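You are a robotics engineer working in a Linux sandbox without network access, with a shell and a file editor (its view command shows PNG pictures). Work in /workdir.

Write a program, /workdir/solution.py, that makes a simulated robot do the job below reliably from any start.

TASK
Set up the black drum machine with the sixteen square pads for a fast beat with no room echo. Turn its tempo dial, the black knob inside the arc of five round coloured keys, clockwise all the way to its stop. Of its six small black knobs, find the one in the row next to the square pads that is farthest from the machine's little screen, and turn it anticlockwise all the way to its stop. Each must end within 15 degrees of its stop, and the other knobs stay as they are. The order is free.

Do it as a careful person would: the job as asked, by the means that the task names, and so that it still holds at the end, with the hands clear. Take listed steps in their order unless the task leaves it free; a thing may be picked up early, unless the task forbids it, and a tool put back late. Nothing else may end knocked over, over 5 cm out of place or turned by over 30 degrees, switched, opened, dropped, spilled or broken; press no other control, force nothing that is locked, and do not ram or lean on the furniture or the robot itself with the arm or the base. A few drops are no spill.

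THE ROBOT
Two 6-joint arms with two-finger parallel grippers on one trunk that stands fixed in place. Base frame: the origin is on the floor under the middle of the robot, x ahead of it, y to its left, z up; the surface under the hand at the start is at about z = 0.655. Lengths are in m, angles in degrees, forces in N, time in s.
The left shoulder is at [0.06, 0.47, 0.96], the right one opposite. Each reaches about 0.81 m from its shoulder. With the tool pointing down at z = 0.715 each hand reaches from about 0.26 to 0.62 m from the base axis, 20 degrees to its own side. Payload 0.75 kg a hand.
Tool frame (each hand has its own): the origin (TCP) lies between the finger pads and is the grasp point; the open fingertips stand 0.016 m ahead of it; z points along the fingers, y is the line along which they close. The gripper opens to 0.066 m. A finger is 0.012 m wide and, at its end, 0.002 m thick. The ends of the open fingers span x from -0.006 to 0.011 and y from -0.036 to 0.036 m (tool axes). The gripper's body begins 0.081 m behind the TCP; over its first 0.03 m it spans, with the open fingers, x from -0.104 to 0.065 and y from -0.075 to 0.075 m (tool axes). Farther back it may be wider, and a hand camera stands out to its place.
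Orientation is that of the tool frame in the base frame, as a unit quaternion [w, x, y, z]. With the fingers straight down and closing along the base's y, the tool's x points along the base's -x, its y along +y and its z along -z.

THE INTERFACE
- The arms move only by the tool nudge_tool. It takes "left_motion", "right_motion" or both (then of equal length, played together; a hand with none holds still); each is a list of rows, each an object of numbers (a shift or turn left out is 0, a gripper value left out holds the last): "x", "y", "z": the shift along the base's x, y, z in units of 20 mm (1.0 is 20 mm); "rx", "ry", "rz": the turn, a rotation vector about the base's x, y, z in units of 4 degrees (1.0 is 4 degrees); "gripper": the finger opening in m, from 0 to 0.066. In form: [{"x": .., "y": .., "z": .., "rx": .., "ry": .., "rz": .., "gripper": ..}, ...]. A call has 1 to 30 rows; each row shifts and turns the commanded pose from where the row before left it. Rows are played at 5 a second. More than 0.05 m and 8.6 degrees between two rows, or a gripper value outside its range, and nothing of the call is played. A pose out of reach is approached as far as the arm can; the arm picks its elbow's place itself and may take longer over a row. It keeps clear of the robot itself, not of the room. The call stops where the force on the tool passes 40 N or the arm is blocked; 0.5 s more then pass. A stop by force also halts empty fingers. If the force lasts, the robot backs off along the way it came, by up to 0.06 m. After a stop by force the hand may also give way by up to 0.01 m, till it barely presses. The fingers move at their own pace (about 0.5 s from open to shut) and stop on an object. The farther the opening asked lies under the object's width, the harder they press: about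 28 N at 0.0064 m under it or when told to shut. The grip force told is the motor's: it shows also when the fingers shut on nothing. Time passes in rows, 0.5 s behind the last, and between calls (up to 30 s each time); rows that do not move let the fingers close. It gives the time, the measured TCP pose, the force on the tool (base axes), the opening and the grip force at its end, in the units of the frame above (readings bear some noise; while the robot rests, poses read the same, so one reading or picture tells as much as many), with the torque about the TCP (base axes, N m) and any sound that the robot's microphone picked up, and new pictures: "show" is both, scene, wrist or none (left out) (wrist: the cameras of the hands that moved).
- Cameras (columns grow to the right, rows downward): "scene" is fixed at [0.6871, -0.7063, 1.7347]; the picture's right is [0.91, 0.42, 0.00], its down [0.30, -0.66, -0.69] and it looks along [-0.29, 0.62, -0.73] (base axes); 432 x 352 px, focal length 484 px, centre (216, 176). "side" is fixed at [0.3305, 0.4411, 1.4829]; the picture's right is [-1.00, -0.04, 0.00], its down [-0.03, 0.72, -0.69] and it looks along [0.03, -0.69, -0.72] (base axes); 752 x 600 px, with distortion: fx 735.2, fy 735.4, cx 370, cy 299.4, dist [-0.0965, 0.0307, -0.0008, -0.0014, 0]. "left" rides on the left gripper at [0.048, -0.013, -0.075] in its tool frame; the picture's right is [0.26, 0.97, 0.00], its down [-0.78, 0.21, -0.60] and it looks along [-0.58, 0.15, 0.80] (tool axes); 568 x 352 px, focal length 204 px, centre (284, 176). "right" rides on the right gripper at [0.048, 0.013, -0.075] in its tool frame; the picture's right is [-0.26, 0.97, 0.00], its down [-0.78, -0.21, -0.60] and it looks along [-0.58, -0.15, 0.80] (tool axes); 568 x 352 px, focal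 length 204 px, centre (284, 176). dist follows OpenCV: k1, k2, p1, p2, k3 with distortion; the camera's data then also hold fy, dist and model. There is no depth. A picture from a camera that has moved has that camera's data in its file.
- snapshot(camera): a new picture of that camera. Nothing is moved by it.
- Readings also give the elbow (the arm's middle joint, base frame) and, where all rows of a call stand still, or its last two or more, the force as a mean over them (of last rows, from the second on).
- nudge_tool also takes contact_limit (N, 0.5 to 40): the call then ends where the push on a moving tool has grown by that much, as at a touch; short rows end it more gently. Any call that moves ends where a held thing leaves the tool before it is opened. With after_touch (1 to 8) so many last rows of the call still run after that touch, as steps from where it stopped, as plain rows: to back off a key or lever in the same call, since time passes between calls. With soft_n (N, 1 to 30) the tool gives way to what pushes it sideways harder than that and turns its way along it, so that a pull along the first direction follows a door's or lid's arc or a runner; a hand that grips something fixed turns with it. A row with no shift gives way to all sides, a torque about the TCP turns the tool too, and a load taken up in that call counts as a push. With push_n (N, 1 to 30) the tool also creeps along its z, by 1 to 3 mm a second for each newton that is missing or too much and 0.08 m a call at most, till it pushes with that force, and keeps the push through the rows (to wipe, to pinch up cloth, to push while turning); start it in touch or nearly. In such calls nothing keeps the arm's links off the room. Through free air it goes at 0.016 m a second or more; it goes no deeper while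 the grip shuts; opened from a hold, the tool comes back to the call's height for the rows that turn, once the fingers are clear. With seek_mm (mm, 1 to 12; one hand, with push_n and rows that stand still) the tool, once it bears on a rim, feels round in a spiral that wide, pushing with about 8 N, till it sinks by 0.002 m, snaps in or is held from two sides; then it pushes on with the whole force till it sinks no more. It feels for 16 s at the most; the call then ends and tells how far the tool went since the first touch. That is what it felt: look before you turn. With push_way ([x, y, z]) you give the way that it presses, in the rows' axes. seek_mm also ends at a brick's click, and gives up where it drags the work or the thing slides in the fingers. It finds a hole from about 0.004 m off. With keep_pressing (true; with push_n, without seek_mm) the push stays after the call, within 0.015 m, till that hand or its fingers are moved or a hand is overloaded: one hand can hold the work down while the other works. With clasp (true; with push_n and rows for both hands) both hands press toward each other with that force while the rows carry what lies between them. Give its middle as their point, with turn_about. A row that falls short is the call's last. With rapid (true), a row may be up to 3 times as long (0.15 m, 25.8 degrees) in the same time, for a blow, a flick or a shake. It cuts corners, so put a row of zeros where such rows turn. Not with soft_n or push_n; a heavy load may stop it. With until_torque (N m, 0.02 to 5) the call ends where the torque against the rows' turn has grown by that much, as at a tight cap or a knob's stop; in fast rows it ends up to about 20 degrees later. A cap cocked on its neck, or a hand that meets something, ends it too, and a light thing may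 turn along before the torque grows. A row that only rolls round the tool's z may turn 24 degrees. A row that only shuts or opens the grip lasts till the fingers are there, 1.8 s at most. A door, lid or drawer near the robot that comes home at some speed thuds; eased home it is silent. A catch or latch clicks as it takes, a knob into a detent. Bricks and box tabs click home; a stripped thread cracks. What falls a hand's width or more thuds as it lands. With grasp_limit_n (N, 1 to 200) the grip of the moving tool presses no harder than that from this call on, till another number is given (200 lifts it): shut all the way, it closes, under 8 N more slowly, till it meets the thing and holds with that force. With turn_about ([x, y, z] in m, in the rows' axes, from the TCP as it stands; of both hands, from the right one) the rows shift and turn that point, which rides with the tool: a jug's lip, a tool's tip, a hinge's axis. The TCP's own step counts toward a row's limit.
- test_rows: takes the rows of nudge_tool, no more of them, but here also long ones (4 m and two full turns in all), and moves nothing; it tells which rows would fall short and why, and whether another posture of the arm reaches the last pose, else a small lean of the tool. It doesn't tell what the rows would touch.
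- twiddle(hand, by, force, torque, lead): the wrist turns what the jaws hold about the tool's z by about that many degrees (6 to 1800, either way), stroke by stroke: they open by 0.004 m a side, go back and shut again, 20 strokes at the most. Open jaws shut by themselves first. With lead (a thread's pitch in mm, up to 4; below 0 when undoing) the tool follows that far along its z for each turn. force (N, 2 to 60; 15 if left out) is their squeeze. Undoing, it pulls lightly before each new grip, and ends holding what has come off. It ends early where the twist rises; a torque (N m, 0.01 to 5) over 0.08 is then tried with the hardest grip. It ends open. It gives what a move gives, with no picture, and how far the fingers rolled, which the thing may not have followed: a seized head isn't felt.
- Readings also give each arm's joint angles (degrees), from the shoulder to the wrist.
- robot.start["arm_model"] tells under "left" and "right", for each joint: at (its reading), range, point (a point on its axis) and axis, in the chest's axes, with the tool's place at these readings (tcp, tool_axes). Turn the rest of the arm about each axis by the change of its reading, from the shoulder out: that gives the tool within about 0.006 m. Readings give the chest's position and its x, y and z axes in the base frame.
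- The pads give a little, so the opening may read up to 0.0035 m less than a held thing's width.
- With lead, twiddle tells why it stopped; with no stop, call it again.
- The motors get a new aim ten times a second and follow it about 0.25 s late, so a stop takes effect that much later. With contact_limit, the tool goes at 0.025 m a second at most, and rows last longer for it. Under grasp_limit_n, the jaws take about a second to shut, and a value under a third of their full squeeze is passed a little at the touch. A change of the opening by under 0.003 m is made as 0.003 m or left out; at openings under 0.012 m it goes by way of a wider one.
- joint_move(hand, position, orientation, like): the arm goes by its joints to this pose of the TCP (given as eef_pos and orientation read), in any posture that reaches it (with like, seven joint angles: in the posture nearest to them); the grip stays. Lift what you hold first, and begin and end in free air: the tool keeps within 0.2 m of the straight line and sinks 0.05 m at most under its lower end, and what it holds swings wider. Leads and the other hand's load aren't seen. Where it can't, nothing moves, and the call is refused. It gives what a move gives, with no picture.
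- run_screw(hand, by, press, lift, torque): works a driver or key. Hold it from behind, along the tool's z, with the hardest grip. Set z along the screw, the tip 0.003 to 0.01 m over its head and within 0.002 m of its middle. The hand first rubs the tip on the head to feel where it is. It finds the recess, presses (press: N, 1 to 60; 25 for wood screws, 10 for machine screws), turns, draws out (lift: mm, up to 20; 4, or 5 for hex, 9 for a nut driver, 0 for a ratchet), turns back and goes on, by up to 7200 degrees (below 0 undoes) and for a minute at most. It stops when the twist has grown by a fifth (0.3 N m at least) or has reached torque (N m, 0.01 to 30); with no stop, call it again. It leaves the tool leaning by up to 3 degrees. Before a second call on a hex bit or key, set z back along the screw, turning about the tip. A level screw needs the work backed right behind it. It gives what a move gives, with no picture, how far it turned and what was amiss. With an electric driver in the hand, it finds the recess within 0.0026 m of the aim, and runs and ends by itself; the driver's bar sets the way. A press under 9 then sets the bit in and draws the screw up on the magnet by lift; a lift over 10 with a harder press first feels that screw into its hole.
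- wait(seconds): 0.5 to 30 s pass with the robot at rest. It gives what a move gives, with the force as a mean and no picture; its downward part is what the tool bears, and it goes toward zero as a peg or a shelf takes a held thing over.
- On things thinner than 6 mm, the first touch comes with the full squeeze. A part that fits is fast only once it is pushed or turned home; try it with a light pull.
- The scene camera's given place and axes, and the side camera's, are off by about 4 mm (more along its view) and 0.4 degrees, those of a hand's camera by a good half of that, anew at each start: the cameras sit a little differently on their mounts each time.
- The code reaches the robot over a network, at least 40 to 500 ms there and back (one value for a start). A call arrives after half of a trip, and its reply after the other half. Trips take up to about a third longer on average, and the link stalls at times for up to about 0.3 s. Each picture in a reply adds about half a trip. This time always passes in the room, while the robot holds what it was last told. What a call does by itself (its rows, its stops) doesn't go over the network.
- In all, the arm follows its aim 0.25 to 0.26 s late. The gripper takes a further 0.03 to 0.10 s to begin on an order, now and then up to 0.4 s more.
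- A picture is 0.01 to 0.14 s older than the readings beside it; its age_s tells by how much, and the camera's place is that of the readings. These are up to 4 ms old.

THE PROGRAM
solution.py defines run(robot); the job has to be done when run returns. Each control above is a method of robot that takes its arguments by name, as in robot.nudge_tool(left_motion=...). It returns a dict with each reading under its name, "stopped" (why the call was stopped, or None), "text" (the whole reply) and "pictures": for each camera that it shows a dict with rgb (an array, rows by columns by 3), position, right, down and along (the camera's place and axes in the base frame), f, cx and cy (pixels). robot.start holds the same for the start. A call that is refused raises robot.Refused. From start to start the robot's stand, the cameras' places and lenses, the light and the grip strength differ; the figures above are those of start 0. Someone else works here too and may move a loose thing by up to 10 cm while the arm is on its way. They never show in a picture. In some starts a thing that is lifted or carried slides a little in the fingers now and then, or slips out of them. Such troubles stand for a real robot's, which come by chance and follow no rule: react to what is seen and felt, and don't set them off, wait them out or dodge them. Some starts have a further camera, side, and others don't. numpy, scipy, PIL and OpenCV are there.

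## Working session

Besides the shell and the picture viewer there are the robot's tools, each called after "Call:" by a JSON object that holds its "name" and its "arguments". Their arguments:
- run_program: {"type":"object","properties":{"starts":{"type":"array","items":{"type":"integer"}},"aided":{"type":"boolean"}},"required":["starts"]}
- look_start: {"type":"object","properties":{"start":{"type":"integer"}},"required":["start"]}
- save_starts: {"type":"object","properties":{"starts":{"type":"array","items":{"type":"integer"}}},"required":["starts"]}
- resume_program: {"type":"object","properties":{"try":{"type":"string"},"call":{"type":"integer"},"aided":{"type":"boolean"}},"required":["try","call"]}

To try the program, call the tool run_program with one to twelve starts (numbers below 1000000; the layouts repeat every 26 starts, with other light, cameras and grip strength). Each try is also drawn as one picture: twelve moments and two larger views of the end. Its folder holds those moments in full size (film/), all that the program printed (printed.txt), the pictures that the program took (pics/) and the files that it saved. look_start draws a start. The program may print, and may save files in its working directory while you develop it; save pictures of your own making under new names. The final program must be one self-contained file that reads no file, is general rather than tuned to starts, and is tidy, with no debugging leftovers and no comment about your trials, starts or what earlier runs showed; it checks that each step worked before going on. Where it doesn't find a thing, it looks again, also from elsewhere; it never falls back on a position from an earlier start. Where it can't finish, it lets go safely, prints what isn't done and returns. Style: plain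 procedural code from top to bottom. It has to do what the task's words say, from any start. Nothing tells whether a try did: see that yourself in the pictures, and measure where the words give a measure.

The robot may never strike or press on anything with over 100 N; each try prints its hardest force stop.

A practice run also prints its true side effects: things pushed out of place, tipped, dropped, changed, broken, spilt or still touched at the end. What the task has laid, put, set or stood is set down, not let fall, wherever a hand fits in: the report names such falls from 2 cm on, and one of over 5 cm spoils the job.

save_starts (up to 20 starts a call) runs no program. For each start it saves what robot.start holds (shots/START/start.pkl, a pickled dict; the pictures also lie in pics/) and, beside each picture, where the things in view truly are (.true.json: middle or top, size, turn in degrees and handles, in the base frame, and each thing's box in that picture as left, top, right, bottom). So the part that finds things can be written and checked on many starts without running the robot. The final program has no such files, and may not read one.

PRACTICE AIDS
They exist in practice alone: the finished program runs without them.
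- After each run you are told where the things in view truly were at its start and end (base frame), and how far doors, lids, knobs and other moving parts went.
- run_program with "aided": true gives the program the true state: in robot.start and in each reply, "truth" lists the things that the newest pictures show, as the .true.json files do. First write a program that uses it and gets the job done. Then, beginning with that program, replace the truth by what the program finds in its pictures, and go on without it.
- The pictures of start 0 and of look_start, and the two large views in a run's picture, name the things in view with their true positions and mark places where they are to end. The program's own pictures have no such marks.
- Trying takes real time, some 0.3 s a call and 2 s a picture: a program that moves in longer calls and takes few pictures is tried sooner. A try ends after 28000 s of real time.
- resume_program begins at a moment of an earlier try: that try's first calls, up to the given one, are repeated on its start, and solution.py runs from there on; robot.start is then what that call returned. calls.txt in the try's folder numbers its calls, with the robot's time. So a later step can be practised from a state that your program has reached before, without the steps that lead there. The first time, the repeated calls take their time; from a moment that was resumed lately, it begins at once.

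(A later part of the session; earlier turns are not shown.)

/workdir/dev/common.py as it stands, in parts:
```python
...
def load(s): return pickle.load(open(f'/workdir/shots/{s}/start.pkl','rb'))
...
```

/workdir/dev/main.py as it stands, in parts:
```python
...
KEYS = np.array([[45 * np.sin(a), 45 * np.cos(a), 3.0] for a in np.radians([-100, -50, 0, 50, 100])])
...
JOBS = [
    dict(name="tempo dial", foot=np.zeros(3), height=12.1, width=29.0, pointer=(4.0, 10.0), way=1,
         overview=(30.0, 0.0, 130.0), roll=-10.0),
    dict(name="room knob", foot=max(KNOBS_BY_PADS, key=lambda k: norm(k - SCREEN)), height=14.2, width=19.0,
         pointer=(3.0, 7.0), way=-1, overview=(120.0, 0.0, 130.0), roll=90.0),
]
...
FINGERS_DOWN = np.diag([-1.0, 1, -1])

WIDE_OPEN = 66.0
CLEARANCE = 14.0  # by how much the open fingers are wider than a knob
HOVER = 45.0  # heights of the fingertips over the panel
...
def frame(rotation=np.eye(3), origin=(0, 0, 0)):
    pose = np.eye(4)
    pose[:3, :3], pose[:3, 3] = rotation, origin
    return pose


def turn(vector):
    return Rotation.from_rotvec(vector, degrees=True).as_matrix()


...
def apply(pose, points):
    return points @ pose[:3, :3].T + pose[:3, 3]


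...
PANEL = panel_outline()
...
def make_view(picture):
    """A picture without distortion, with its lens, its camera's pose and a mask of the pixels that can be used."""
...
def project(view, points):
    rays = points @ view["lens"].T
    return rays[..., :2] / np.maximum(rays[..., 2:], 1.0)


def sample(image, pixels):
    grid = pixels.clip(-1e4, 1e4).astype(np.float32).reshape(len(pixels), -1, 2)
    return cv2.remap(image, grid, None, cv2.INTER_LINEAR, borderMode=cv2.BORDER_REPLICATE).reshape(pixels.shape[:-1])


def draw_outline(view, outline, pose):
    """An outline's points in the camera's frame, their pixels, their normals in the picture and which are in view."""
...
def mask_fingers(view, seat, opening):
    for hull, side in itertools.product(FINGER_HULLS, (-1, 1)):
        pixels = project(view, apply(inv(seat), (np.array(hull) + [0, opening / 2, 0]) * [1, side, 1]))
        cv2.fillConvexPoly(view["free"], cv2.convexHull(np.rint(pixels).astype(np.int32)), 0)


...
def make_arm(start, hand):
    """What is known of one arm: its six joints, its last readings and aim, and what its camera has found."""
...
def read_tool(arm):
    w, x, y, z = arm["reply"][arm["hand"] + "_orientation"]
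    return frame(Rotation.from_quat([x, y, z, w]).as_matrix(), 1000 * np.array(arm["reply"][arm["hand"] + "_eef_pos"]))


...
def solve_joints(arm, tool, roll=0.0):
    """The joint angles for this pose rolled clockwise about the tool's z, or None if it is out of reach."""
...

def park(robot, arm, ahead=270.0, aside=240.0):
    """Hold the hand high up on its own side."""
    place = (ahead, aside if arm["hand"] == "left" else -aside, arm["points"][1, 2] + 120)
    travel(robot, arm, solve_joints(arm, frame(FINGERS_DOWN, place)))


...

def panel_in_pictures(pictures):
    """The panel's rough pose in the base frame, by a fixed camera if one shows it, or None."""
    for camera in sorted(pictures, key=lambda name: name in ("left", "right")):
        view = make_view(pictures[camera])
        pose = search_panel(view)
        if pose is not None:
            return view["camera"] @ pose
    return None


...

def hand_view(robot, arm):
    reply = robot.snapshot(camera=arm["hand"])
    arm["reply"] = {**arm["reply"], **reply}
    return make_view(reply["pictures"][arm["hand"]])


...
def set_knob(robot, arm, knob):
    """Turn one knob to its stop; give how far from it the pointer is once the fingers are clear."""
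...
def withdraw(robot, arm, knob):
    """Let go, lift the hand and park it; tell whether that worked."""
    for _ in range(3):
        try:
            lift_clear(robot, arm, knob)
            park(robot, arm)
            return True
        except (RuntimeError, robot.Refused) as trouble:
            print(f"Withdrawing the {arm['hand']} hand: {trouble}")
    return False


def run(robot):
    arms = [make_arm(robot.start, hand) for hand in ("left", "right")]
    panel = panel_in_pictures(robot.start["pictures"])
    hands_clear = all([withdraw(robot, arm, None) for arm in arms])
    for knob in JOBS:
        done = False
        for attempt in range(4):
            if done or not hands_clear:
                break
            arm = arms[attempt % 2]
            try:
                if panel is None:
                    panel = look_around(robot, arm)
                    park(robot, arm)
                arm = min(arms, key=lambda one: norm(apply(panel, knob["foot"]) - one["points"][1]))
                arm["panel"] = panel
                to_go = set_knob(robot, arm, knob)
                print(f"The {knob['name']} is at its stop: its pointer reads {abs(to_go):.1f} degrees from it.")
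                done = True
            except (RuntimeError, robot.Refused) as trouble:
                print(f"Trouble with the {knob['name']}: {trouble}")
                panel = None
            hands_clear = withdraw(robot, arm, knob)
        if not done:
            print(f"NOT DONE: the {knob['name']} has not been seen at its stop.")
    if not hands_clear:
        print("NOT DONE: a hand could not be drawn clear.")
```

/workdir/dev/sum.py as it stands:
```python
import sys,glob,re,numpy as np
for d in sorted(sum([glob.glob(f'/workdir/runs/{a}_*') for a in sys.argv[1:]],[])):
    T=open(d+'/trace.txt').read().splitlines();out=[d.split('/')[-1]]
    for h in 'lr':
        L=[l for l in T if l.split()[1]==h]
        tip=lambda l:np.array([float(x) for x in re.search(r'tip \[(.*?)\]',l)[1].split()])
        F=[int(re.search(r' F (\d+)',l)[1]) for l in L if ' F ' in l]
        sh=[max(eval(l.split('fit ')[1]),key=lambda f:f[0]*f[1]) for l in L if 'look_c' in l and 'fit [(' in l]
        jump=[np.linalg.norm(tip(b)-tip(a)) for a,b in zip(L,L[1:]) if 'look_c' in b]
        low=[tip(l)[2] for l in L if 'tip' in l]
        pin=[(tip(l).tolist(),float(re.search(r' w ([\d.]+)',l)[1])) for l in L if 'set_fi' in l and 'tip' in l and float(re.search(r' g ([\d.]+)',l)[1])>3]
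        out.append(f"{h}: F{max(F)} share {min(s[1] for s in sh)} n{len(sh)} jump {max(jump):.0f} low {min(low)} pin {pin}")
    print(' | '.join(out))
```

Call:
{"name": "run_program", "arguments": {"starts": [38,8]}}

```text
start 38: the program ran to its end; ended at 127 s after 94 calls; force stops 0; side effects: none; picture: runs/010_start38/film.png
truly, at the start (base frame, m): tempo dial middle [0.47, 0.12, 0.826], turned to 81.0 degrees (shut 0.0, open 270.0); groovebox room knob middle [0.605, -0.083, 0.873], turned to 210.0 degrees (shut 0.0, open 270.0); drum pad four middle [0.434, -0.097, 0.807], slid to -0.0 (shut 0.0, open 0.002); drum pad three middle [0.433, -0.062, 0.807], slid to -0.0 (shut 0.0, open 0.002); drum pad eight middle [0.471, -0.096, 0.82], slid to -0.0 (shut 0.0, open 0.002); drum pad seven middle [0.47, -0.061, 0.82], slid to -0.0 (shut 0.0, open 0.002); drum pad two middle [0.433, -0.027, 0.807], slid to -0.0 (shut 0.0, open 0.002); drum pad six middle [0.469, -0.026, 0.82], slid to -0.0 (shut 0.0, open 0.002); drum pad twelve middle [0.507, -0.095, 0.833], slid to -0.0 (shut 0.0, open 0.002); voice key one middle [0.463, 0.165, 0.819], slid to -0.0 (shut 0.0, open 0.002); drum pad eleven middle [0.506, -0.06, 0.833], slid to -0.0 (shut 0.0, open 0.002); drum pad one middle [0.432, 0.009, 0.807], slid to -0.0 (shut 0.0, open 0.002); drum pad ten middle [0.505, -0.025, 0.833], slid to -0.0 (shut 0.0, open 0.002); drum pad five middle [0.468, 0.009, 0.82], slid to -0.0 (shut 0.0, open 0.002); voice key two middle [0.498, 0.156, 0.831], slid to -0.0 (shut 0.0, open 0.002); voice key five middle [0.465, 0.076, 0.819], slid to -0.0 (shut 0.0, open 0.002)
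truly, at the end (base frame, m): tempo dial middle [0.47, 0.121, 0.826], turned to 270.0 degrees (shut 0.0, open 270.0); groovebox room knob middle [0.605, -0.083, 0.873], turned to 0.0 degrees (shut 0.0, open 270.0); voice key one middle [0.463, 0.165, 0.819], slid to -0.0 (shut 0.0, open 0.002); drum pad four middle [0.434, -0.097, 0.807], slid to -0.0 (shut 0.0, open 0.002); voice key two middle [0.498, 0.156, 0.831], slid to -0.0 (shut 0.0, open 0.002); drum pad eight middle [0.47, -0.096, 0.82], slid to -0.0 (shut 0.0, open 0.002); drum pad three middle [0.433, -0.062, 0.807], slid to -0.0 (shut 0.0, open 0.002); voice key three middle [0.514, 0.122, 0.836], slid to -0.0 (shut 0.0, open 0.002); voice key five middle [0.465, 0.076, 0.819], slid to -0.0 (shut 0.0, open 0.002); drum pad twelve middle [0.507, -0.095, 0.833], slid to -0.0 (shut 0.0, open 0.002); drum pad seven middle [0.47, -0.061, 0.82], slid to -0.0 (shut 0.0, open 0.002); voice key four middle [0.5, 0.087, 0.831], slid to -0.0 (shut 0.0, open 0.002); drum pad two middle [0.432, -0.027, 0.807], slid to -0.0 (shut 0.0, open 0.002); drum pad eleven middle [0.506, -0.06, 0.833], slid to -0.0 (shut 0.0, open 0.002); drum pad sixteen middle [0.543, -0.094, 0.845], slid to -0.0 (shut 0.0, open 0.002); groovebox run key middle [0.574, 0.169, 0.858], slid to -0.0 (shut 0.0, open 0.002)
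truly, parts that move: tempo dial turns from 0 (shut) to 270 (open) degrees: 81 at the start, 81 to 270 on the way, 270 at the end; groovebox room knob turns from 0 (shut) to 270 (open) degrees: 210 at the start, -0 to 218.3 on the way, 0 at the end; drum pad four slides from 0 (shut) to 2 (open) mm: -0 at the start, -0 to -0 on the way, -0 at the end; drum pad three slides from 0 (shut) to 2 (open) mm: -0 at the start, -0 to -0 on the way, -0 at the end; drum pad eight slides from 0 (shut) to 2 (open) mm: -0 at the start, -0 to -0 on the way, -0 at the end; drum pad seven slides from 0 (shut) to 2 (open) mm: -0 at the start, -0 to -0 on the way, -0 at the end; drum pad two slides from 0 (shut) to 2 (open) mm: -0 at the start, -0 to -0 on the way, -0 at the end; drum pad six slides from 0 (shut) to 2 (open) mm: -0 at the start, -0 to -0 on the way, -0 at the end
Trouble with the tempo dial: the arm was stopped: stopped in row 2 (left hand): the force on the tool changed by as much as was asked; the commanded pose now lies on the row's line, as far along as the tool got
The tempo dial is at its stop: its pointer reads 0.7 degrees from it.
Trouble with the room knob: the arm was stopped: stopped in row 3 (right hand): the force on the tool changed by as much as was asked; the commanded pose now lies on the row's line, as far along as the tool got
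The room knob is at its stop: its pointer reads 1.3 degrees from it.

start 8: the program ran to its end; ended at 132 s after 88 calls; force stops 0; side effects: none; picture: runs/010_start8/film.png
truly, at the start (base frame, m): tempo dial middle [0.42, 0.12, 0.826], turned to 81.0 degrees (shut 0.0, open 270.0); groovebox room knob middle [0.555, -0.083, 0.873], turned to 210.0 degrees (shut 0.0, open 270.0); voice key one middle [0.413, 0.165, 0.819], slid to -0.0 (shut 0.0, open 0.002); voice key two middle [0.448, 0.156, 0.831], slid to -0.0 (shut 0.0, open 0.002); voice key three middle [0.464, 0.122, 0.837], slid to -0.0 (shut 0.0, open 0.002); voice key five middle [0.415, 0.076, 0.819], slid to -0.0 (shut 0.0, open 0.002); voice key four middle [0.45, 0.087, 0.831], slid to -0.0 (shut 0.0, open 0.002); drum pad four middle [0.384, -0.097, 0.807], slid to -0.0 (shut 0.0, open 0.002); drum pad three middle [0.383, -0.062, 0.807], slid to -0.0 (shut 0.0, open 0.002); drum pad eight middle [0.421, -0.096, 0.82], slid to -0.0 (shut 0.0, open 0.002); drum pad seven middle [0.42, -0.061, 0.82], slid to -0.0 (shut 0.0, open 0.002); drum pad two middle [0.383, -0.027, 0.807], slid to -0.0 (shut 0.0, open 0.002); drum pad six middle [0.419, -0.026, 0.82], slid to -0.0 (shut 0.0, open 0.002); groovebox run key middle [0.524, 0.169, 0.858], slid to -0.0 (shut 0.0, open 0.002); groovebox halt key middle [0.525, 0.133, 0.858], slid to -0.0 (shut 0.0, open 0.002); drum pad one middle [0.382, 0.009, 0.807], slid to -0.0 (shut 0.0, open 0.002)
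truly, at the end (base frame, m): tempo dial middle [0.42, 0.121, 0.826], turned to 270.0 degrees (shut 0.0, open 270.0); groovebox room knob middle [0.555, -0.083, 0.873], turned to 0.0 degrees (shut 0.0, open 270.0); voice key one middle [0.413, 0.165, 0.819], slid to -0.0 (shut 0.0, open 0.002); voice key two middle [0.448, 0.156, 0.831], slid to -0.0 (shut 0.0, open 0.002); drum pad four middle [0.384, -0.097, 0.807], slid to -0.0 (shut 0.0, open 0.002); drum pad eight middle [0.42, -0.096, 0.82], slid to -0.0 (shut 0.0, open 0.002); voice key three middle [0.464, 0.122, 0.836], slid to -0.0 (shut 0.0, open 0.002); voice key five middle [0.415, 0.076, 0.819], slid to -0.0 (shut 0.0, open 0.002); drum pad twelve middle [0.457, -0.095, 0.833], slid to -0.0 (shut 0.0, open 0.002); voice key four middle [0.45, 0.087, 0.831], slid to -0.0 (shut 0.0, open 0.002); drum pad three middle [0.383, -0.062, 0.807], slid to -0.0 (shut 0.0, open 0.002); groovebox run key middle [0.524, 0.169, 0.858], slid to -0.0 (shut 0.0, open 0.002); drum pad seven middle [0.419, -0.061, 0.82], slid to -0.0 (shut 0.0, open 0.002); headphone plug middle [0.513, -0.246, 0.822], turned -90.0 degrees; drum pad sixteen middle [0.493, -0.094, 0.845], slid to -0.0 (shut 0.0, open 0.002); groovebox halt key middle [0.525, 0.133, 0.858], slid to -0.0 (shut 0.0, open 0.002)
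truly, parts that move: tempo dial turns from 0 (shut) to 270 (open) degrees: 81 at the start, 81 to 270 on the way, 270 at the end; groovebox room knob turns from 0 (shut) to 270 (open) degrees: 210 at the start, -0 to 213.2 on the way, 0 at the end; voice key one slides from 0 (shut) to 2 (open) mm: -0 at the start, -0 to -0 on the way, -0 at the end; voice key two slides from 0 (shut) to 2 (open) mm: -0 at the start, -0 to -0 on the way, -0 at the end; voice key three slides from 0 (shut) to 2 (open) mm: -0 at the start, -0 to -0 on the way, -0 at the end; voice key five slides from 0 (shut) to 2 (open) mm: -0 at the start, -0 to -0 on the way, -0 at the end; voice key four slides from 0 (shut) to 2 (open) mm: -0 at the start, -0 to -0 on the way, -0 at the end; drum pad four slides from 0 (shut) to 2 (open) mm: -0 at the start, -0 to -0 on the way, -0 at the end
Trouble with the tempo dial: the arm was stopped: stopped in row 2 (left hand): the force on the tool changed by as much as was asked; the commanded pose now lies on the row's line, as far along as the tool got
The tempo dial is at its stop: its pointer reads 0.0 degrees from it.
Trouble with the room knob: the arm was stopped: stopped in row 2 (right hand): the force on the tool changed by as much as was asked; the commanded pose now lies on the row's line, as far along as the tool got
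The room knob is at its stop: its pointer reads 0.3 degrees from it.
```

```bash
cd /workdir && python dev/sum.py 010; for s in 38 8; do grep -B1 -A3 -iE 'contact|torque|touch' runs/010_start$s/trace.txt | cut -c1-190; echo; done
```

```text
010_start38 | l: F21 share 0.96 n11 jump 4 low 3.6 pin [([0.3, -1.7, 3.8], 29.0)] | r: F33 share 0.99 n18 jump 10 low 3.3 pin [([-2.2, -0.0, 8.4], 19.7)]
010_start8 | l: F18 share 0.94 n10 jump 3 low 2.7 pin [([0.1, -1.5, 2.7], 29.0)] | r: F34 share 1.0 n17 jump 4 low 2.6 pin [([-0.4, 0.3, 5.1], 19.4)]
```

```bash
cd /workdir && for s in 38 8; do grep -B1 -A2 -iE 'stopped' runs/010_start$s/trace.txt | cut -c1-130; echo; done; grep ' r ' runs/010_start38/trace.txt | tail -24 | cut -c1-130
```

```text
11.8 l look_c tip [ 1.9 1.8 24.9] lean 0.5 togo 189.0 fit [(205, 0.99), (205, 0.99)]
12.9 l glide tip [ 1.5 2.4 24.7] lean 0.5 w 43.0 g 0.0 F 2 tz -0.08 j3 83 j6 69 e [0. 0. 0. 0. 0. 0.] stopped in row 2 (left hand)
14.8 l glide tip [ 3. 5.2 75. ] lean 0.7 w 43.0 g 0.0 F 9 tz 0.03 j3 82 j6 68 e [-0.1 2.3 -1.1 0. 0.9 -0.4]
16.3 l travel tip [-120.3 -104.6 285.7] lean 19.0 w 43.0 g 0.0 F 13 tz -0.03 j3 96 j6 48 e [-0.2 1.9 -0.1 -0.1 -0.2 0.1]
--
70.4 r look_c tip [-2.1 -0.8 24.6] lean 8.2 togo 208.9 fit [(122, 1.0), (122, 1.0)]
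71.7 r glide tip [-1.9 -0. 24. ] lean 8.2 w 33.1 g 0.1 F 6 tz 0.01 j3 38 j6 130 e [0. 0. 0. 0. 0. 0.] stopped in row 3 (right hand
73.7 r glide tip [-1.4 -1.1 80.2] lean 9.0 w 33.1 g 0.1 F 31 tz -0.01 j3 41 j6 130 e [ 0. 2.2 -1.5 0.2 0.8 -0.2]
75.5 r travel tip [ 137.8 -266.2 281.8] lean 16.4 w 33.1 g 0.0 F 15 tz 0.03 j3 96 j6 48 e [ 0. 1.9 -0.3 -0.3 -0.1 0.6]

12.9 l look_c tip [-0.6 0.7 21.9] lean 0.3 togo 189.2 fit [(190, 0.99), (190, 0.99)]
14.4 l glide tip [-0.4 1. 21.4] lean 0.4 w 41.9 g 0.0 F 5 tz 0.04 j3 91 j6 72 e [0. 0. 0. 0. 0. 0.] stopped in row 2 (left hand): 
16.5 l glide tip [ 3.8 8.4 76.2] lean 1.0 w 41.9 g 0.0 F 8 tz -0.02 j3 90 j6 71 e [-0.2 1.8 -0.4 0.1 0.3 0. ]
18.1 l travel tip [-120.1 -68.1 267.4] lean 21.0 w 41.9 g 0.0 F 15 tz -0.02 j3 96 j6 48 e [ 0.3 1.8 -0. -0.3 -0.3 0.4]
--
73.6 r look_c tip [ 0. 0.9 25.2] lean 0.2 togo 209.0 fit [(171, 1.0), (171, 1.0)]
75.0 r glide tip [ 0.7 1.5 24.3] lean 0.1 w 33.0 g 0.1 F 6 tz -0.02 j3 44 j6 132 e [0. 0. 0. 0. 0. 0.] stopped in row 2 (right han
77.1 r glide tip [ 0.1 3. 72.9] lean 0.4 w 33.0 g 0.1 F 9 tz 0.01 j3 43 j6 132 e [-0. 2.6 -1.2 0.1 0.5 -0.4]
79.1 r travel tip [ 140.7 -210.3 277.4] lean 21.1 w 33.0 g 0.1 F 15 tz 0.07 j3 96 j6 48 e [-0.2 1.5 -0. -0. -0.5 0.4]

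89.3 r glide tip [ 1.4 -0.9 46.3] lean 7.7 w 33.1 g 0.0 F 27 tz 0.00 j3 39 j6 130 e [ 0.2 0.4 1. -0. 0.4 0.1]
89.3 r look_c tip [ 0. -2.3 46. ] lean 7.4 togo 210.5 fit [(167, 1.0), (167, 1.0)]
91.4 r glide tip [ 0.2 -0.5 24.7] lean 7.9 w 33.1 g 0.1 F 7 tz -0.02 j3 39 j6 130 e [ 0.4 0.4 0.7 -0.4 0.2 0.5]
91.4 r look_c tip [-1.7 -2.8 23.6] lean 7.9 togo 208.2 fit [(121, 1.0), (121, 1.0)]
92.6 r glide tip [-0.7 1.2 25.8] lean 8.2 w 33.1 g 0.0 F 23 tz 0.01 j3 38 j6 129 e [ 0.2 0.5 0.5 -0. 0.2 0.1]
92.6 r look_c tip [-0.3 1.7 26.8] lean 8.1 togo 207.9 fit [(124, 1.0), (124, 1.0)]
94.3 r glide tip [ 1.8 -2. 8.7] lean 7.8 w 33.1 g 0.0 F 6 tz 0.03 j3 40 j6 130 e [ 0.1 -0.3 1.8 -0.2 -0.7 0.3]
94.3 r look_c tip [ 0.4 -4.1 8.7] lean 7.9 togo 208.2 fit [(96, 1.0), (96, 1.0)]
95.4 r glide tip [ 1.7 -1.2 6.9] lean 7.9 w 33.1 g 0.1 F 31 tz -0.01 j3 39 j6 130 e [ 0.3 -0.3 2.2 -0.4 -0.9 0.5]
95.4 r look_c tip [ 1.5 -1. 7.3] lean 7.9 togo 207.4 fit [(94, 1.0), (94, 1.0)]
96.5 r glide tip [ 0.1 -0.2 3.8] lean 8.0 w 33.1 g 0.2 F 31 tz 0.02 j3 37 j6 129 e [ 0.1 0. 1.5 0.1 -0.5 -0.1]
96.5 r look_c tip [ 0.1 -0.9 3.3] lean 7.8 togo 207.9 fit [(89, 1.0), (89, 1.0)]
97.7 r glide tip [-0.2 2.1 7.9] lean 8.2 w 33.1 g 0.1 F 10 tz -0.00 j3 36 j6 130 e [-0.1 2.3 0.5 0.4 0.1 0. ]
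97.7 r look_c tip [-0.1 3.2 8.1] lean 8.3 togo 206.5 fit [(92, 1.0), (91, 1.0)]
98.9 r glide tip [0.8 0.8 4.9] lean 7.9 w 33.1 g 0.1 F 33 tz -0.01 j3 37 j6 129 e [-0.2 2.6 0.2 0.1 0. 0. ]
98.9 r look_c tip [ 0.6 -0.1 4.2] lean 7.8 togo 207.6 fit [(89, 1.0), (89, 1.0)]
100.8 r set_fi tip [-2.2 -0. 8.4] lean 7.8 w 19.7 g 8.5 F 29 tz 0.04 j3 36 j6 129 e [ 0.3 1.3 -0.2 0.3 0.9 0.1]
100.8 r look_c tip [-1.7 0.6 9.4] lean 7.8 togo 215.1 fit [(99, 1.0), (99, 1.0)]
113.9 r roll_h tip [0.4 1.7 9. ] lean 8.2 w 19.7 g 9.7 F 17 tz 0.16 j3 37 j6 -97 e [ 0.2 0.8 0.9 0.2 -0.1 0.8]
115.7 r set_fi tip [ 0.4 2.8 10.8] lean 8.3 w 32.6 g 0.0 F 1 tz -0.07 j3 37 j6 -97 e [ 0.1 1.2 0.6 0.2 -0. -0.2]
117.7 r glide tip [ 5.4 -1.9 52.1] lean 8.1 w 32.6 g 0.0 F 31 tz 0.01 j3 42 j6 -97 e [-0.1 2.9 0.2 0.1 -0.4 0. ]
125.2 r glide tip [ 0.8 -0.9 42.5] lean 7.8 w 32.6 g 0.1 F 3 tz -0.03 j3 39 j6 129 e [-0. -0.1 2. 0.1 -0.8 -0.3]
125.2 r look_c tip [ 3.5 1.5 41.4] lean 7.8 togo 1.3 fit [(163, 1.0), (163, 1.0)]
127.3 r travel tip [ 138.3 -265.9 281.2] lean 16.6 w 32.6 g 0.0 F 14 tz 0.03 j3 96 j6 48 e [-0.1 1.8 -0.2 -0.2 -0.2 0.5]
```

```bash
cd /workdir && python - <<'E'
s=open('dev/main.py').read()
old=s[s.index("def panel_in_pictures"):s.index("def hand_view")]
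s=s.replace(old,'''def find_machine(robot, arm):
    """The panel's rough pose in the base frame. The hand goes from one high place to the next till a camera shows it."""
    cameras = [camera for camera in robot.start["pictures"] if camera not in ("left", "right")] + [arm["hand"]]
    for ahead, aside in LOOKOUTS:
        park(robot, arm, ahead, aside)
        for camera in cameras:
            view = make_view(robot.snapshot(camera=camera)["pictures"][camera])
            pose = search_panel(view)
            if pose is not None:
                park(robot, arm, *LOOKOUTS[0])
                return view["camera"] @ pose
    raise RuntimeError("the drum machine was not found")


''')
s=s.replace("def park(robot, arm, ahead=270.0, aside=240.0):","def park(robot, arm, ahead, aside):")
s=s.replace("            park(robot, arm)\n            return True","            park(robot, arm, *LOOKOUTS[0])\n            return True")
s=s.replace("WIDE_OPEN = 66.0\n","""# Places high over the desk, ahead of the robot and to the hand's own side. The first is where an idle hand waits.
LOOKOUTS = [(270, 240), (330, 120), (400, 60), (330, -20), (400, 220)]
WIDE_OPEN = 66.0
""")
old=s[s.index("def run(robot)"):]
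s=s.replace(old,'''def run(robot):
    arms = [make_arm(robot.start, hand) for hand in ("left", "right")]
    hands_clear = all([withdraw(robot, arm, None) for arm in arms])
    for knob in JOBS:
        done = False
        for arm in arms * 2:  # the hands take turns at searching; the one nearer to the knob turns it
            if done or not hands_clear:
                break
            try:
                panel = find_machine(robot, arm)
                arm = min(arms, key=lambda one: norm(apply(panel, knob["foot"]) - one["points"][1]))
                arm["panel"] = panel
                to_go = set_knob(robot, arm, knob)
                print(f"The {knob['name']} is at its stop: its pointer reads {abs(to_go):.1f} degrees from it.")
                done = True
            except (RuntimeError, robot.Refused) as trouble:
                print(f"Trouble with the {knob['name']}: {trouble}")
            hands_clear = withdraw(robot, arm, knob)
        if not done:
            print(f"NOT DONE: the {knob['name']} has not been seen at its stop.")
    if not hands_clear:
        print("NOT DONE: a hand could not be drawn clear.")
''')
open('dev/main.py','w').write(s)
E
cat >> dev/hook.py <<'E'
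_sp0=search_panel
def search_panel(view):
    p=_sp0(view);print('0 x search',view['rgb'].shape[1],None if p is None else np.round((view['camera']@p)[:3,3]),file=_F);return p
E
cat > dev/fault4.py <<'E'

_sp=search_panel
def search_panel(view):
    return _sp(view) if view['lens'][0,0]<300 else None
E
cat dev/main.py dev/hook.py dev/fault4.py > solution.py; python -m pyflakes dev/main.py; awk 'length>120{print FILENAME": "FNR": "length}' dev/main.py
```

```text
dev/main.py: 191: 121
dev/main.py: 494: 121
python3.13: No module named pyflakes
```

Call:
{"name": "run_program", "arguments": {"starts": [9,40,11]}}

```text
start 9: the program ran to its end; ended at 73 s after 74 calls; force stops 0; side effects: none; picture: runs/011_start9/film.png
truly, at the start (base frame, m): tempo dial middle [0.42, 0.07, 0.826], turned to 81.0 degrees (shut 0.0, open 270.0); groovebox room knob middle [0.555, -0.133, 0.873], turned to 210.0 degrees (shut 0.0, open 270.0); voice key one middle [0.413, 0.115, 0.819], slid to -0.0 (shut 0.0, open 0.002); voice key two middle [0.448, 0.106, 0.831], slid to -0.0 (shut 0.0, open 0.002); voice key three middle [0.464, 0.072, 0.837], slid to -0.0 (shut 0.0, open 0.002); voice key five middle [0.415, 0.026, 0.819], slid to -0.0 (shut 0.0, open 0.002); voice key four middle [0.45, 0.037, 0.831], slid to -0.0 (shut 0.0, open 0.002); groovebox halt key middle [0.525, 0.083, 0.858], slid to -0.0 (shut 0.0, open 0.002); groovebox run key middle [0.524, 0.119, 0.858], slid to -0.0 (shut 0.0, open 0.002); drum pad five middle [0.418, -0.041, 0.82], slid to -0.0 (shut 0.0, open 0.002); drum pad one middle [0.382, -0.041, 0.807], slid to -0.0 (shut 0.0, open 0.002); groovebox take key middle [0.526, 0.047, 0.858], slid to -0.0 (shut 0.0, open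 0.002); drum pad nine middle [0.454, -0.04, 0.833], slid to -0.0 (shut 0.0, open 0.002); groovebox wipe key middle [0.527, 0.011, 0.858], slid to -0.0 (shut 0.0, open 0.002); drum pad thirteen middle [0.491, -0.039, 0.845], slid to -0.0 (shut 0.0, open 0.002); groovebox middle [0.506, -0.003, 0.836], turned -89.0 degrees
truly, at the end (base frame, m): tempo dial middle [0.42, 0.07, 0.826], turned to 81.0 degrees (shut 0.0, open 270.0); groovebox room knob middle [0.555, -0.133, 0.873], turned to 210.0 degrees (shut 0.0, open 270.0); drum pad four middle [0.384, -0.147, 0.807], slid to -0.0 (shut 0.0, open 0.002); drum pad eight middle [0.421, -0.146, 0.82], slid to -0.0 (shut 0.0, open 0.002); voice key one middle [0.413, 0.115, 0.819], slid to -0.0 (shut 0.0, open 0.002); drum pad three middle [0.383, -0.112, 0.807], slid to -0.0 (shut 0.0, open 0.002); drum pad twelve middle [0.457, -0.145, 0.833], slid to -0.0 (shut 0.0, open 0.002); drum pad seven middle [0.42, -0.111, 0.82], slid to -0.0 (shut 0.0, open 0.002); voice key two middle [0.448, 0.106, 0.831], slid to -0.0 (shut 0.0, open 0.002); drum pad eleven middle [0.456, -0.11, 0.833], slid to -0.0 (shut 0.0, open 0.002); drum pad sixteen middle [0.493, -0.144, 0.845], slid to -0.0 (shut 0.0, open 0.002); drum pad two middle [0.383, -0.077, 0.807], slid to -0.0 (shut 0.0, open 0.002); drum pad six middle [0.419, -0.076, 0.82], slid to -0.0 (shut 0.0, open 0.002); drum pad fifteen middle [0.492, -0.109, 0.845], slid to -0.0 (shut 0.0, open 0.002); voice key three middle [0.464, 0.072, 0.837], slid to -0.0 (shut 0.0, open 0.002); drum pad ten middle [0.455, -0.075, 0.833], slid to -0.0 (shut 0.0, open 0.002)
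truly, parts that move: tempo dial turns from 0 (shut) to 270 (open) degrees: 81 at the start, 81 to 81 on the way, 81 at the end; groovebox room knob turns from 0 (shut) to 270 (open) degrees: 210 at the start, 210 to 210 on the way, 210 at the end; voice key one slides from 0 (shut) to 2 (open) mm: -0 at the start, -0 to -0 on the way, -0 at the end; voice key two slides from 0 (shut) to 2 (open) mm: -0 at the start, -0 to -0 on the way, -0 at the end; voice key three slides from 0 (shut) to 2 (open) mm: -0 at the start, -0 to -0 on the way, -0 at the end; voice key five slides from 0 (shut) to 2 (open) mm: -0 at the start, -0 to -0 on the way, -0 at the end; voice key four slides from 0 (shut) to 2 (open) mm: -0 at the start, -0 to -0 on the way, -0 at the end; groovebox halt key slides from 0 (shut) to 2 (open) mm: -0 at the start, -0 to -0 on the way, -0 at the end
Trouble with the tempo dial: a pose is out of the arm's reach
Trouble with the tempo dial: a pose is out of the arm's reach
Trouble with the tempo dial: a pose is out of the arm's reach
Trouble with the tempo dial: a pose is out of the arm's reach
NOT DONE: the tempo dial has not been seen at its stop.
Trouble with the room knob: a pose is out of the arm's reach
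Trouble with the room knob: a pose is out of the arm's reach
Trouble with the room knob: a pose is out of the arm's reach
Trouble with the room knob: a pose is out of the arm's reach
NOT DONE: the room knob has not been seen at its stop.

start 40: the program ran to its end; ended at 51 s after 74 calls; force stops 0; side effects: none; picture: runs/011_start40/film.png
truly, at the start (base frame, m): tempo dial middle [0.47, 0.12, 0.826], turned to 81.0 degrees (shut 0.0, open 270.0); groovebox room knob middle [0.605, -0.083, 0.873], turned to 210.0 degrees (shut 0.0, open 270.0); drum pad three middle [0.433, -0.062, 0.807], slid to -0.0 (shut 0.0, open 0.002); drum pad four middle [0.434, -0.097, 0.807], slid to -0.0 (shut 0.0, open 0.002); drum pad two middle [0.433, -0.027, 0.807], slid to -0.0 (shut 0.0, open 0.002); drum pad seven middle [0.47, -0.061, 0.82], slid to -0.0 (shut 0.0, open 0.002); drum pad eight middle [0.471, -0.096, 0.82], slid to -0.0 (shut 0.0, open 0.002); drum pad one middle [0.432, 0.008, 0.807], slid to -0.0 (shut 0.0, open 0.002); drum pad six middle [0.469, -0.026, 0.82], slid to -0.0 (shut 0.0, open 0.002); drum pad five middle [0.468, 0.009, 0.82], slid to -0.0 (shut 0.0, open 0.002); drum pad eleven middle [0.506, -0.06, 0.833], slid to -0.0 (shut 0.0, open 0.002); drum pad twelve middle [0.507, -0.095, 0.833], slid to -0.0 (shut 0.0, open 0.002); drum pad ten middle [0.505, -0.025, 0.833], slid to -0.0 (shut 0.0, open 0.002); drum pad nine middle [0.504, 0.01, 0.833], slid to -0.0 (shut 0.0, open 0.002); voice key one middle [0.463, 0.165, 0.819], slid to -0.0 (shut 0.0, open 0.002); drum pad fifteen middle [0.542, -0.059, 0.845], slid to -0.0 (shut 0.0, open 0.002)
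truly, at the end (base frame, m): tempo dial middle [0.47, 0.12, 0.826], turned to 81.0 degrees (shut 0.0, open 270.0); groovebox room knob middle [0.605, -0.083, 0.873], turned to 210.0 degrees (shut 0.0, open 270.0); voice key one middle [0.463, 0.165, 0.819], slid to -0.0 (shut 0.0, open 0.002); voice key two middle [0.498, 0.156, 0.831], slid to -0.0 (shut 0.0, open 0.002); drum pad four middle [0.434, -0.097, 0.807], slid to -0.0 (shut 0.0, open 0.002); drum pad eight middle [0.471, -0.096, 0.82], slid to -0.0 (shut 0.0, open 0.002); voice key five middle [0.465, 0.076, 0.819], slid to -0.0 (shut 0.0, open 0.002); voice key three middle [0.514, 0.121, 0.837], slid to -0.0 (shut 0.0, open 0.002); drum pad three middle [0.433, -0.062, 0.807], slid to -0.0 (shut 0.0, open 0.002); voice key four middle [0.5, 0.087, 0.831], slid to -0.0 (shut 0.0, open 0.002); drum pad twelve middle [0.507, -0.095, 0.833], slid to -0.0 (shut 0.0, open 0.002); drum pad seven middle [0.47, -0.061, 0.82], slid to -0.0 (shut 0.0, open 0.002); drum pad two middle [0.433, -0.027, 0.807], slid to -0.0 (shut 0.0, open 0.002); groovebox run key middle [0.574, 0.169, 0.858], slid to -0.0 (shut 0.0, open 0.002); drum pad eleven middle [0.506, -0.06, 0.833], slid to -0.0 (shut 0.0, open 0.002); drum pad sixteen middle [0.543, -0.095, 0.845], slid to -0.0 (shut 0.0, open 0.002)
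truly, parts that move: tempo dial turns from 0 (shut) to 270 (open) degrees: 81 at the start, 81 to 81 on the way, 81 at the end; groovebox room knob turns from 0 (shut) to 270 (open) degrees: 210 at the start, 210 to 210 on the way, 210 at the end; drum pad three slides from 0 (shut) to 2 (open) mm: -0 at the start, -0 to -0 on the way, -0 at the end; drum pad four slides from 0 (shut) to 2 (open) mm: -0 at the start, -0 to -0 on the way, -0 at the end; drum pad two slides from 0 (shut) to 2 (open) mm: -0 at the start, -0 to -0 on the way, -0 at the end; drum pad seven slides from 0 (shut) to 2 (open) mm: -0 at the start, -0 to -0 on the way, -0 at the end; drum pad eight slides from 0 (shut) to 2 (open) mm: -0 at the start, -0 to -0 on the way, -0 at the end; drum pad one slides from 0 (shut) to 2 (open) mm: -0 at the start, -0 to -0 on the way, -0 at the end
Trouble with the tempo dial: a pose is out of the arm's reach
Trouble with the tempo dial: a pose is out of the arm's reach
Trouble with the tempo dial: a pose is out of the arm's reach
Trouble with the tempo dial: a pose is out of the arm's reach
NOT DONE: the tempo dial has not been seen at its stop.
Trouble with the room knob: a pose is out of the arm's reach
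Trouble with the room knob: a pose is out of the arm's reach
Trouble with the room knob: a pose is out of the arm's reach
Trouble with the room knob: a pose is out of the arm's reach
NOT DONE: the room knob has not been seen at its stop.

start 11: the program ran to its end; ended at 81 s after 68 calls; force stops 0; side effects: none; picture: runs/011_start11/film.png
truly, at the start (base frame, m): tempo dial middle [0.42, 0.12, 0.826], turned to 81.0 degrees (shut 0.0, open 270.0); groovebox room knob middle [0.555, -0.083, 0.873], turned to 210.0 degrees (shut 0.0, open 270.0); drum pad four middle [0.384, -0.097, 0.807], slid to -0.0 (shut 0.0, open 0.002); drum pad eight middle [0.421, -0.096, 0.82], slid to -0.0 (shut 0.0, open 0.002); drum pad three middle [0.383, -0.062, 0.807], slid to -0.0 (shut 0.0, open 0.002); drum pad twelve middle [0.457, -0.095, 0.833], slid to -0.0 (shut 0.0, open 0.002); drum pad seven middle [0.42, -0.061, 0.82], slid to -0.0 (shut 0.0, open 0.002); drum pad eleven middle [0.456, -0.06, 0.833], slid to -0.0 (shut 0.0, open 0.002); drum pad two middle [0.383, -0.027, 0.807], slid to -0.0 (shut 0.0, open 0.002); drum pad sixteen middle [0.493, -0.095, 0.845], slid to -0.0 (shut 0.0, open 0.002); drum pad six middle [0.419, -0.026, 0.82], slid to -0.0 (shut 0.0, open 0.002); drum pad fifteen middle [0.492, -0.059, 0.845], slid to -0.0 (shut 0.0, open 0.002); drum pad ten middle [0.455, -0.025, 0.833], slid to -0.0 (shut 0.0, open 0.002); voice key one middle [0.413, 0.165, 0.819], slid to -0.0 (shut 0.0, open 0.002); drum pad one middle [0.382, 0.008, 0.807], slid to -0.0 (shut 0.0, open 0.002); drum pad five middle [0.418, 0.009, 0.82], slid to -0.0 (shut 0.0, open 0.002)
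truly, at the end (base frame, m): tempo dial middle [0.42, 0.121, 0.826], turned to 270.0 degrees (shut 0.0, open 270.0); groovebox room knob middle [0.555, -0.083, 0.873], turned to -0.0 degrees (shut 0.0, open 270.0); voice key one middle [0.413, 0.165, 0.819], slid to -0.0 (shut 0.0, open 0.002); voice key two middle [0.448, 0.156, 0.831], slid to -0.0 (shut 0.0, open 0.002); drum pad four middle [0.384, -0.097, 0.807], slid to -0.0 (shut 0.0, open 0.002); drum pad eight middle [0.42, -0.096, 0.82], slid to -0.0 (shut 0.0, open 0.002); voice key three middle [0.464, 0.122, 0.836], slid to -0.0 (shut 0.0, open 0.002); voice key five middle [0.415, 0.076, 0.819], slid to -0.0 (shut 0.0, open 0.002); drum pad twelve middle [0.457, -0.095, 0.833], slid to -0.0 (shut 0.0, open 0.002); drum pad three middle [0.383, -0.062, 0.807], slid to -0.0 (shut 0.0, open 0.002); voice key four middle [0.45, 0.087, 0.831], slid to -0.0 (shut 0.0, open 0.002); drum pad seven middle [0.419, -0.061, 0.82], slid to -0.0 (shut 0.0, open 0.002); groovebox run key middle [0.524, 0.169, 0.858], slid to -0.0 (shut 0.0, open 0.002); drum pad sixteen middle [0.493, -0.094, 0.845], slid to -0.0 (shut 0.0, open 0.002); headphone plug middle [0.513, -0.246, 0.822], turned -90.0 degrees; drum pad eleven middle [0.456, -0.06, 0.833], slid to -0.0 (shut 0.0, open 0.002)
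truly, parts that move: tempo dial turns from 0 (shut) to 270 (open) degrees: 81 at the start, 81 to 270 on the way, 270 at the end; groovebox room knob turns from 0 (shut) to 270 (open) degrees: 210 at the start, -0 to 210.6 on the way, -0 at the end; drum pad four slides from 0 (shut) to 2 (open) mm: -0 at the start, -0 to -0 on the way, -0 at the end; drum pad eight slides from 0 (shut) to 2 (open) mm: -0 at the start, -0 to -0 on the way, -0 at the end; drum pad three slides from 0 (shut) to 2 (open) mm: -0 at the start, -0 to -0 on the way, -0 at the end; drum pad twelve slides from 0 (shut) to 2 (open) mm: -0 at the start, -0 to -0 on the way, -0 at the end; drum pad seven slides from 0 (shut) to 2 (open) mm: -0 at the start, -0 to -0 on the way, -0 at the end; drum pad eleven slides from 0 (shut) to 2 (open) mm: -0 at the start, -0 to -0 on the way, -0 at the end
The tempo dial is at its stop: its pointer reads 0.5 degrees from it.
The room knob is at its stop: its pointer reads 0.1 degrees from it.
```

```bash
cd /workdir && python dev/sum.py 011; grep -E 'search|survey' runs/011_*/trace.txt | cut -c1-100
```

```text
011_start11 | l: F20 share 0.96 n7 jump 2 low 5.2 pin [([-0.1, 0.7, 5.3], 29.0)] | r: F32 share 0.99 n10 jump 3 low 4.7 pin [([0.2, 0.3, 6.2], 19.3)]
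runs/011_start11/trace.txt:0 x search 568 None
runs/011_start11/trace.txt:0 x search 568 [428. 144. 817.]
runs/011_start11/trace.txt:0 x search 568 [432. 137. 820.]
runs/011_start11/trace.txt:10.1 l survey tip [ 18.6 -5. 121.9] lean 1.4 w 66.0 g 0.1 F 9 tz 0.04 j3 
runs/011_start11/trace.txt:0 x search 568 None
runs/011_start11/trace.txt:0 x search 568 [428. 144. 817.]
runs/011_start11/trace.txt:0 x search 568 [419. 123. 818.]
runs/011_start11/trace.txt:46.4 r survey tip [ -96.5 -139.4 108.8] lean 3.5 w 66.0 g 0.1 F 20 tz -0.
runs/011_start40/trace.txt:0 x search 568 None
runs/011_start40/trace.txt:0 x search 568 None
runs/011_start40/trace.txt:0 x search 568 None
runs/011_start40/trace.txt:0 x search 568 None
runs/011_start40/trace.txt:0 x search 568 None
runs/011_start40/trace.txt:0 x search 568 None
runs/011_start40/trace.txt:0 x search 568 None
runs/011_start40/trace.txt:0 x search 568 None
runs/011_start40/trace.txt:0 x search 568 None
runs/011_start40/trace.txt:0 x search 568 None
runs/011_start40/trace.txt:0 x search 568 None
runs/011_start40/trace.txt:0 x search 568 None
runs/011_start40/trace.txt:0 x search 568 None
runs/011_start40/trace.txt:0 x search 568 None
runs/011_start40/trace.txt:0 x search 568 None
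runs/011_start40/trace.txt:0 x search 568 None
runs/011_start9/trace.txt:0 x search 568 None
runs/011_start9/trace.txt:0 x search 568 None
runs/011_start9/trace.txt:0 x search 568 None
runs/011_start9/trace.txt:0 x search 568 None
runs/011_start9/trace.txt:0 x search 568 None
runs/011_start9/trace.txt:0 x search 568 None
runs/011_start9/trace.txt:0 x search 568 None
runs/011_start9/trace.txt:0 x search 568 None
runs/011_start9/trace.txt:0 x search 568 None
runs/011_start9/trace.txt:0 x search 568 None
runs/011_start9/trace.txt:0 x search 568 None
runs/011_start9/trace.txt:0 x search 568 None
runs/011_start9/trace.txt:0 x search 568 None
runs/011_start9/trace.txt:0 x search 568 None
runs/011_start9/trace.txt:0 x search 568 None
runs/011_start9/trace.txt:0 x search 568 NoneTraceback (most recent call last):
  File "/workdir/dev/sum.py", line 12, in <module>
    out.append(f"{h}: F{max(F)} share {min(s[1] for s in sh)} n{len(sh)} jump {max(jump):.0f} low {min(low)} pin {pin}")
                                       ~~~^^^^^^^^^^^^^^^^^^
ValueError: min() iterable argument is empty
```

```bash
cd /workdir && ls runs/011_start9/pics | grep png | head -20 | tr '\n' ' '; python - <<'E'
import glob,cv2,numpy as np
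ims=[]
for s in (9,40):
    f=[x for x in sorted(glob.glob(f'/workdir/runs/011_start{s}/pics/*.png')) if ('left' in x or 'right' in x) and '/000_' not in x][:4]
    ims.append(np.hstack([cv2.resize(cv2.imread(x),None,fx=.75,fy=.75) for x in f]))
cv2.imwrite('/workdir/dev/m.png',np.vstack(ims))
E
```

```text
000_left.png 000_right.png 000_scene.png 000_side.png 004_scene.png 005_side.png 006_left.png 008_scene.png 009_side.png 010_left.png 013_scene.png 014_side.png 015_right.png 017_scene.png 018_side.png 019_right.png 022_scene.png 023_side.png 024_left.png 026_scene.png 
```

View /workdir/dev/m.png

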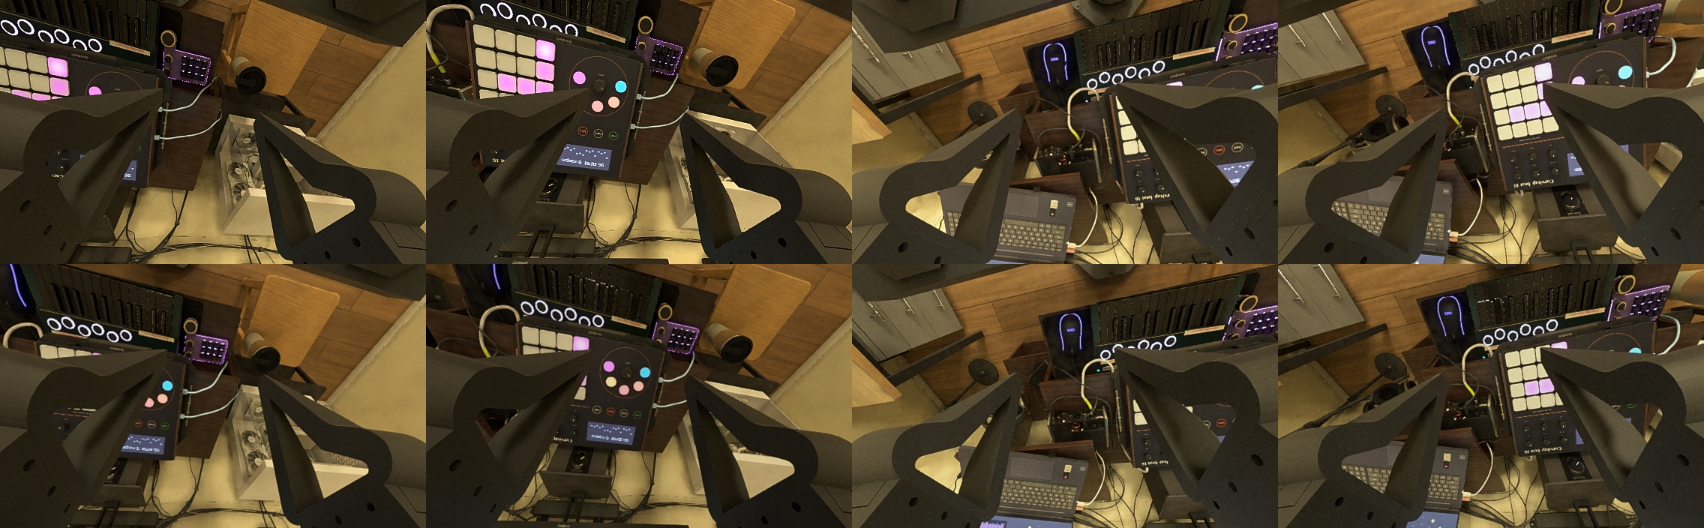

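```bash
cd /workdir && cat > dev/t3.py <<'E'
import sys,pickle;sys.path.insert(0,'/workdir/dev')
from main import *
C=[(270,240,0),(380,130,20),(380,100,25),(400,130,25),(380,20,25),(360,20,25),(380,0,30),(420,220,20),(400,220,25),(330,150,10)]
R={}
for st in range(40):
    s=pickle.load(open(f'/workdir/shots/{st}/start.pkl','rb'))
    panel=None
    for c in s['pictures']:
        if c in('left','right'): continue
        v=make_view(s['pictures'][c]);p=search_panel(v)
        if p is not None: panel=v['camera']@p;break
    for hand in('left','right'):
        arm=make_arm(s,hand);v=make_view(s['pictures'][hand]);seat=inv(read_tool(arm))@v['camera'];mask_fingers(v,seat,66)
        for a,b,t in C:
            tool=frame(turn([0,-t,0])@FINGERS_DOWN,(a,b if hand=='left' else -b,arm['points'][1,2]+120))
            j=solve_joints(arm,tool)
            pose=inv(tool@seat)@panel
            keys=(sample(v['free'],project(v,apply(pose,KEYS)))>.99).sum()
            R.setdefault((hand,a,b,t),[]).append((-1 if j is None else j[2],keys,draw_outline(v,PANEL,pose)[3].sum(),arm['points'][1,2]))
for k,v in R.items():
    v=np.array(v);print(k,v.min(0).round(),v.max(0).round())
E
python dev/t3.py
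```

```text
('left', 270, 240, 0) [ 96.   0. 138. 960.] [ 96.   3. 247. 960.]
('left', 380, 130, 20) [ 72.   4. 327. 960.] [ 72.   5. 514. 960.]
('left', 380, 100, 25) [ 68.   3. 293. 960.] [ 68.   5. 500. 960.]
('left', 400, 130, 25) [ 72.   1. 207. 960.] [ 73.   5. 429. 960.]
('left', 380, 20, 25) [ 37.   4. 371. 960.] [ 37.   5. 538. 960.]
('left', 360, 20, 25) [ 43.   5. 423. 960.] [ 43.   5. 555. 960.]
('left', 380, 0, 30) [ 32.   3. 319. 960.] [ 32.   5. 502. 960.]
('left', 420, 220, 20) [ 82.   0. 138. 960.] [ 83.   4. 344. 960.]
('left', 400, 220, 25) [ 90.   0. 137. 960.] [ 90.   4. 343. 960.]
('left', 330, 150, 10) [ 77.   4. 405. 960.] [ 77.   5. 499. 960.]
('right', 270, 240, 0) [ 96.   0.  19. 960.] [ 96.   3. 155. 960.]
('right', 380, 130, 20) [ 72.   0. 282. 960.] [ 72.   4. 437. 960.]
('right', 380, 100, 25) [ 68.   0. 253. 960.] [ 68.   4. 429. 960.]
('right', 400, 130, 25) [ 72.   0. 211. 960.] [ 73.   2. 359. 960.]
('right', 380, 20, 25) [ 37.   0. 318. 960.] [ 37.   4. 486. 960.]
('right', 360, 20, 25) [ 43.   2. 379. 960.] [ 43.   5. 502. 960.]
('right', 380, 0, 30) [ 32.   0. 275. 960.] [ 32.   4. 464. 960.]
('right', 420, 220, 20) [ 82.   0. 131. 960.] [ 83.   0. 292. 960.]
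('right', 400, 220, 25) [ 90.   0. 127. 960.] [ 90.   0. 289. 960.]
('right', 330, 150, 10) [ 77.   4. 300. 960.] [ 77.   5. 424. 960.]
```

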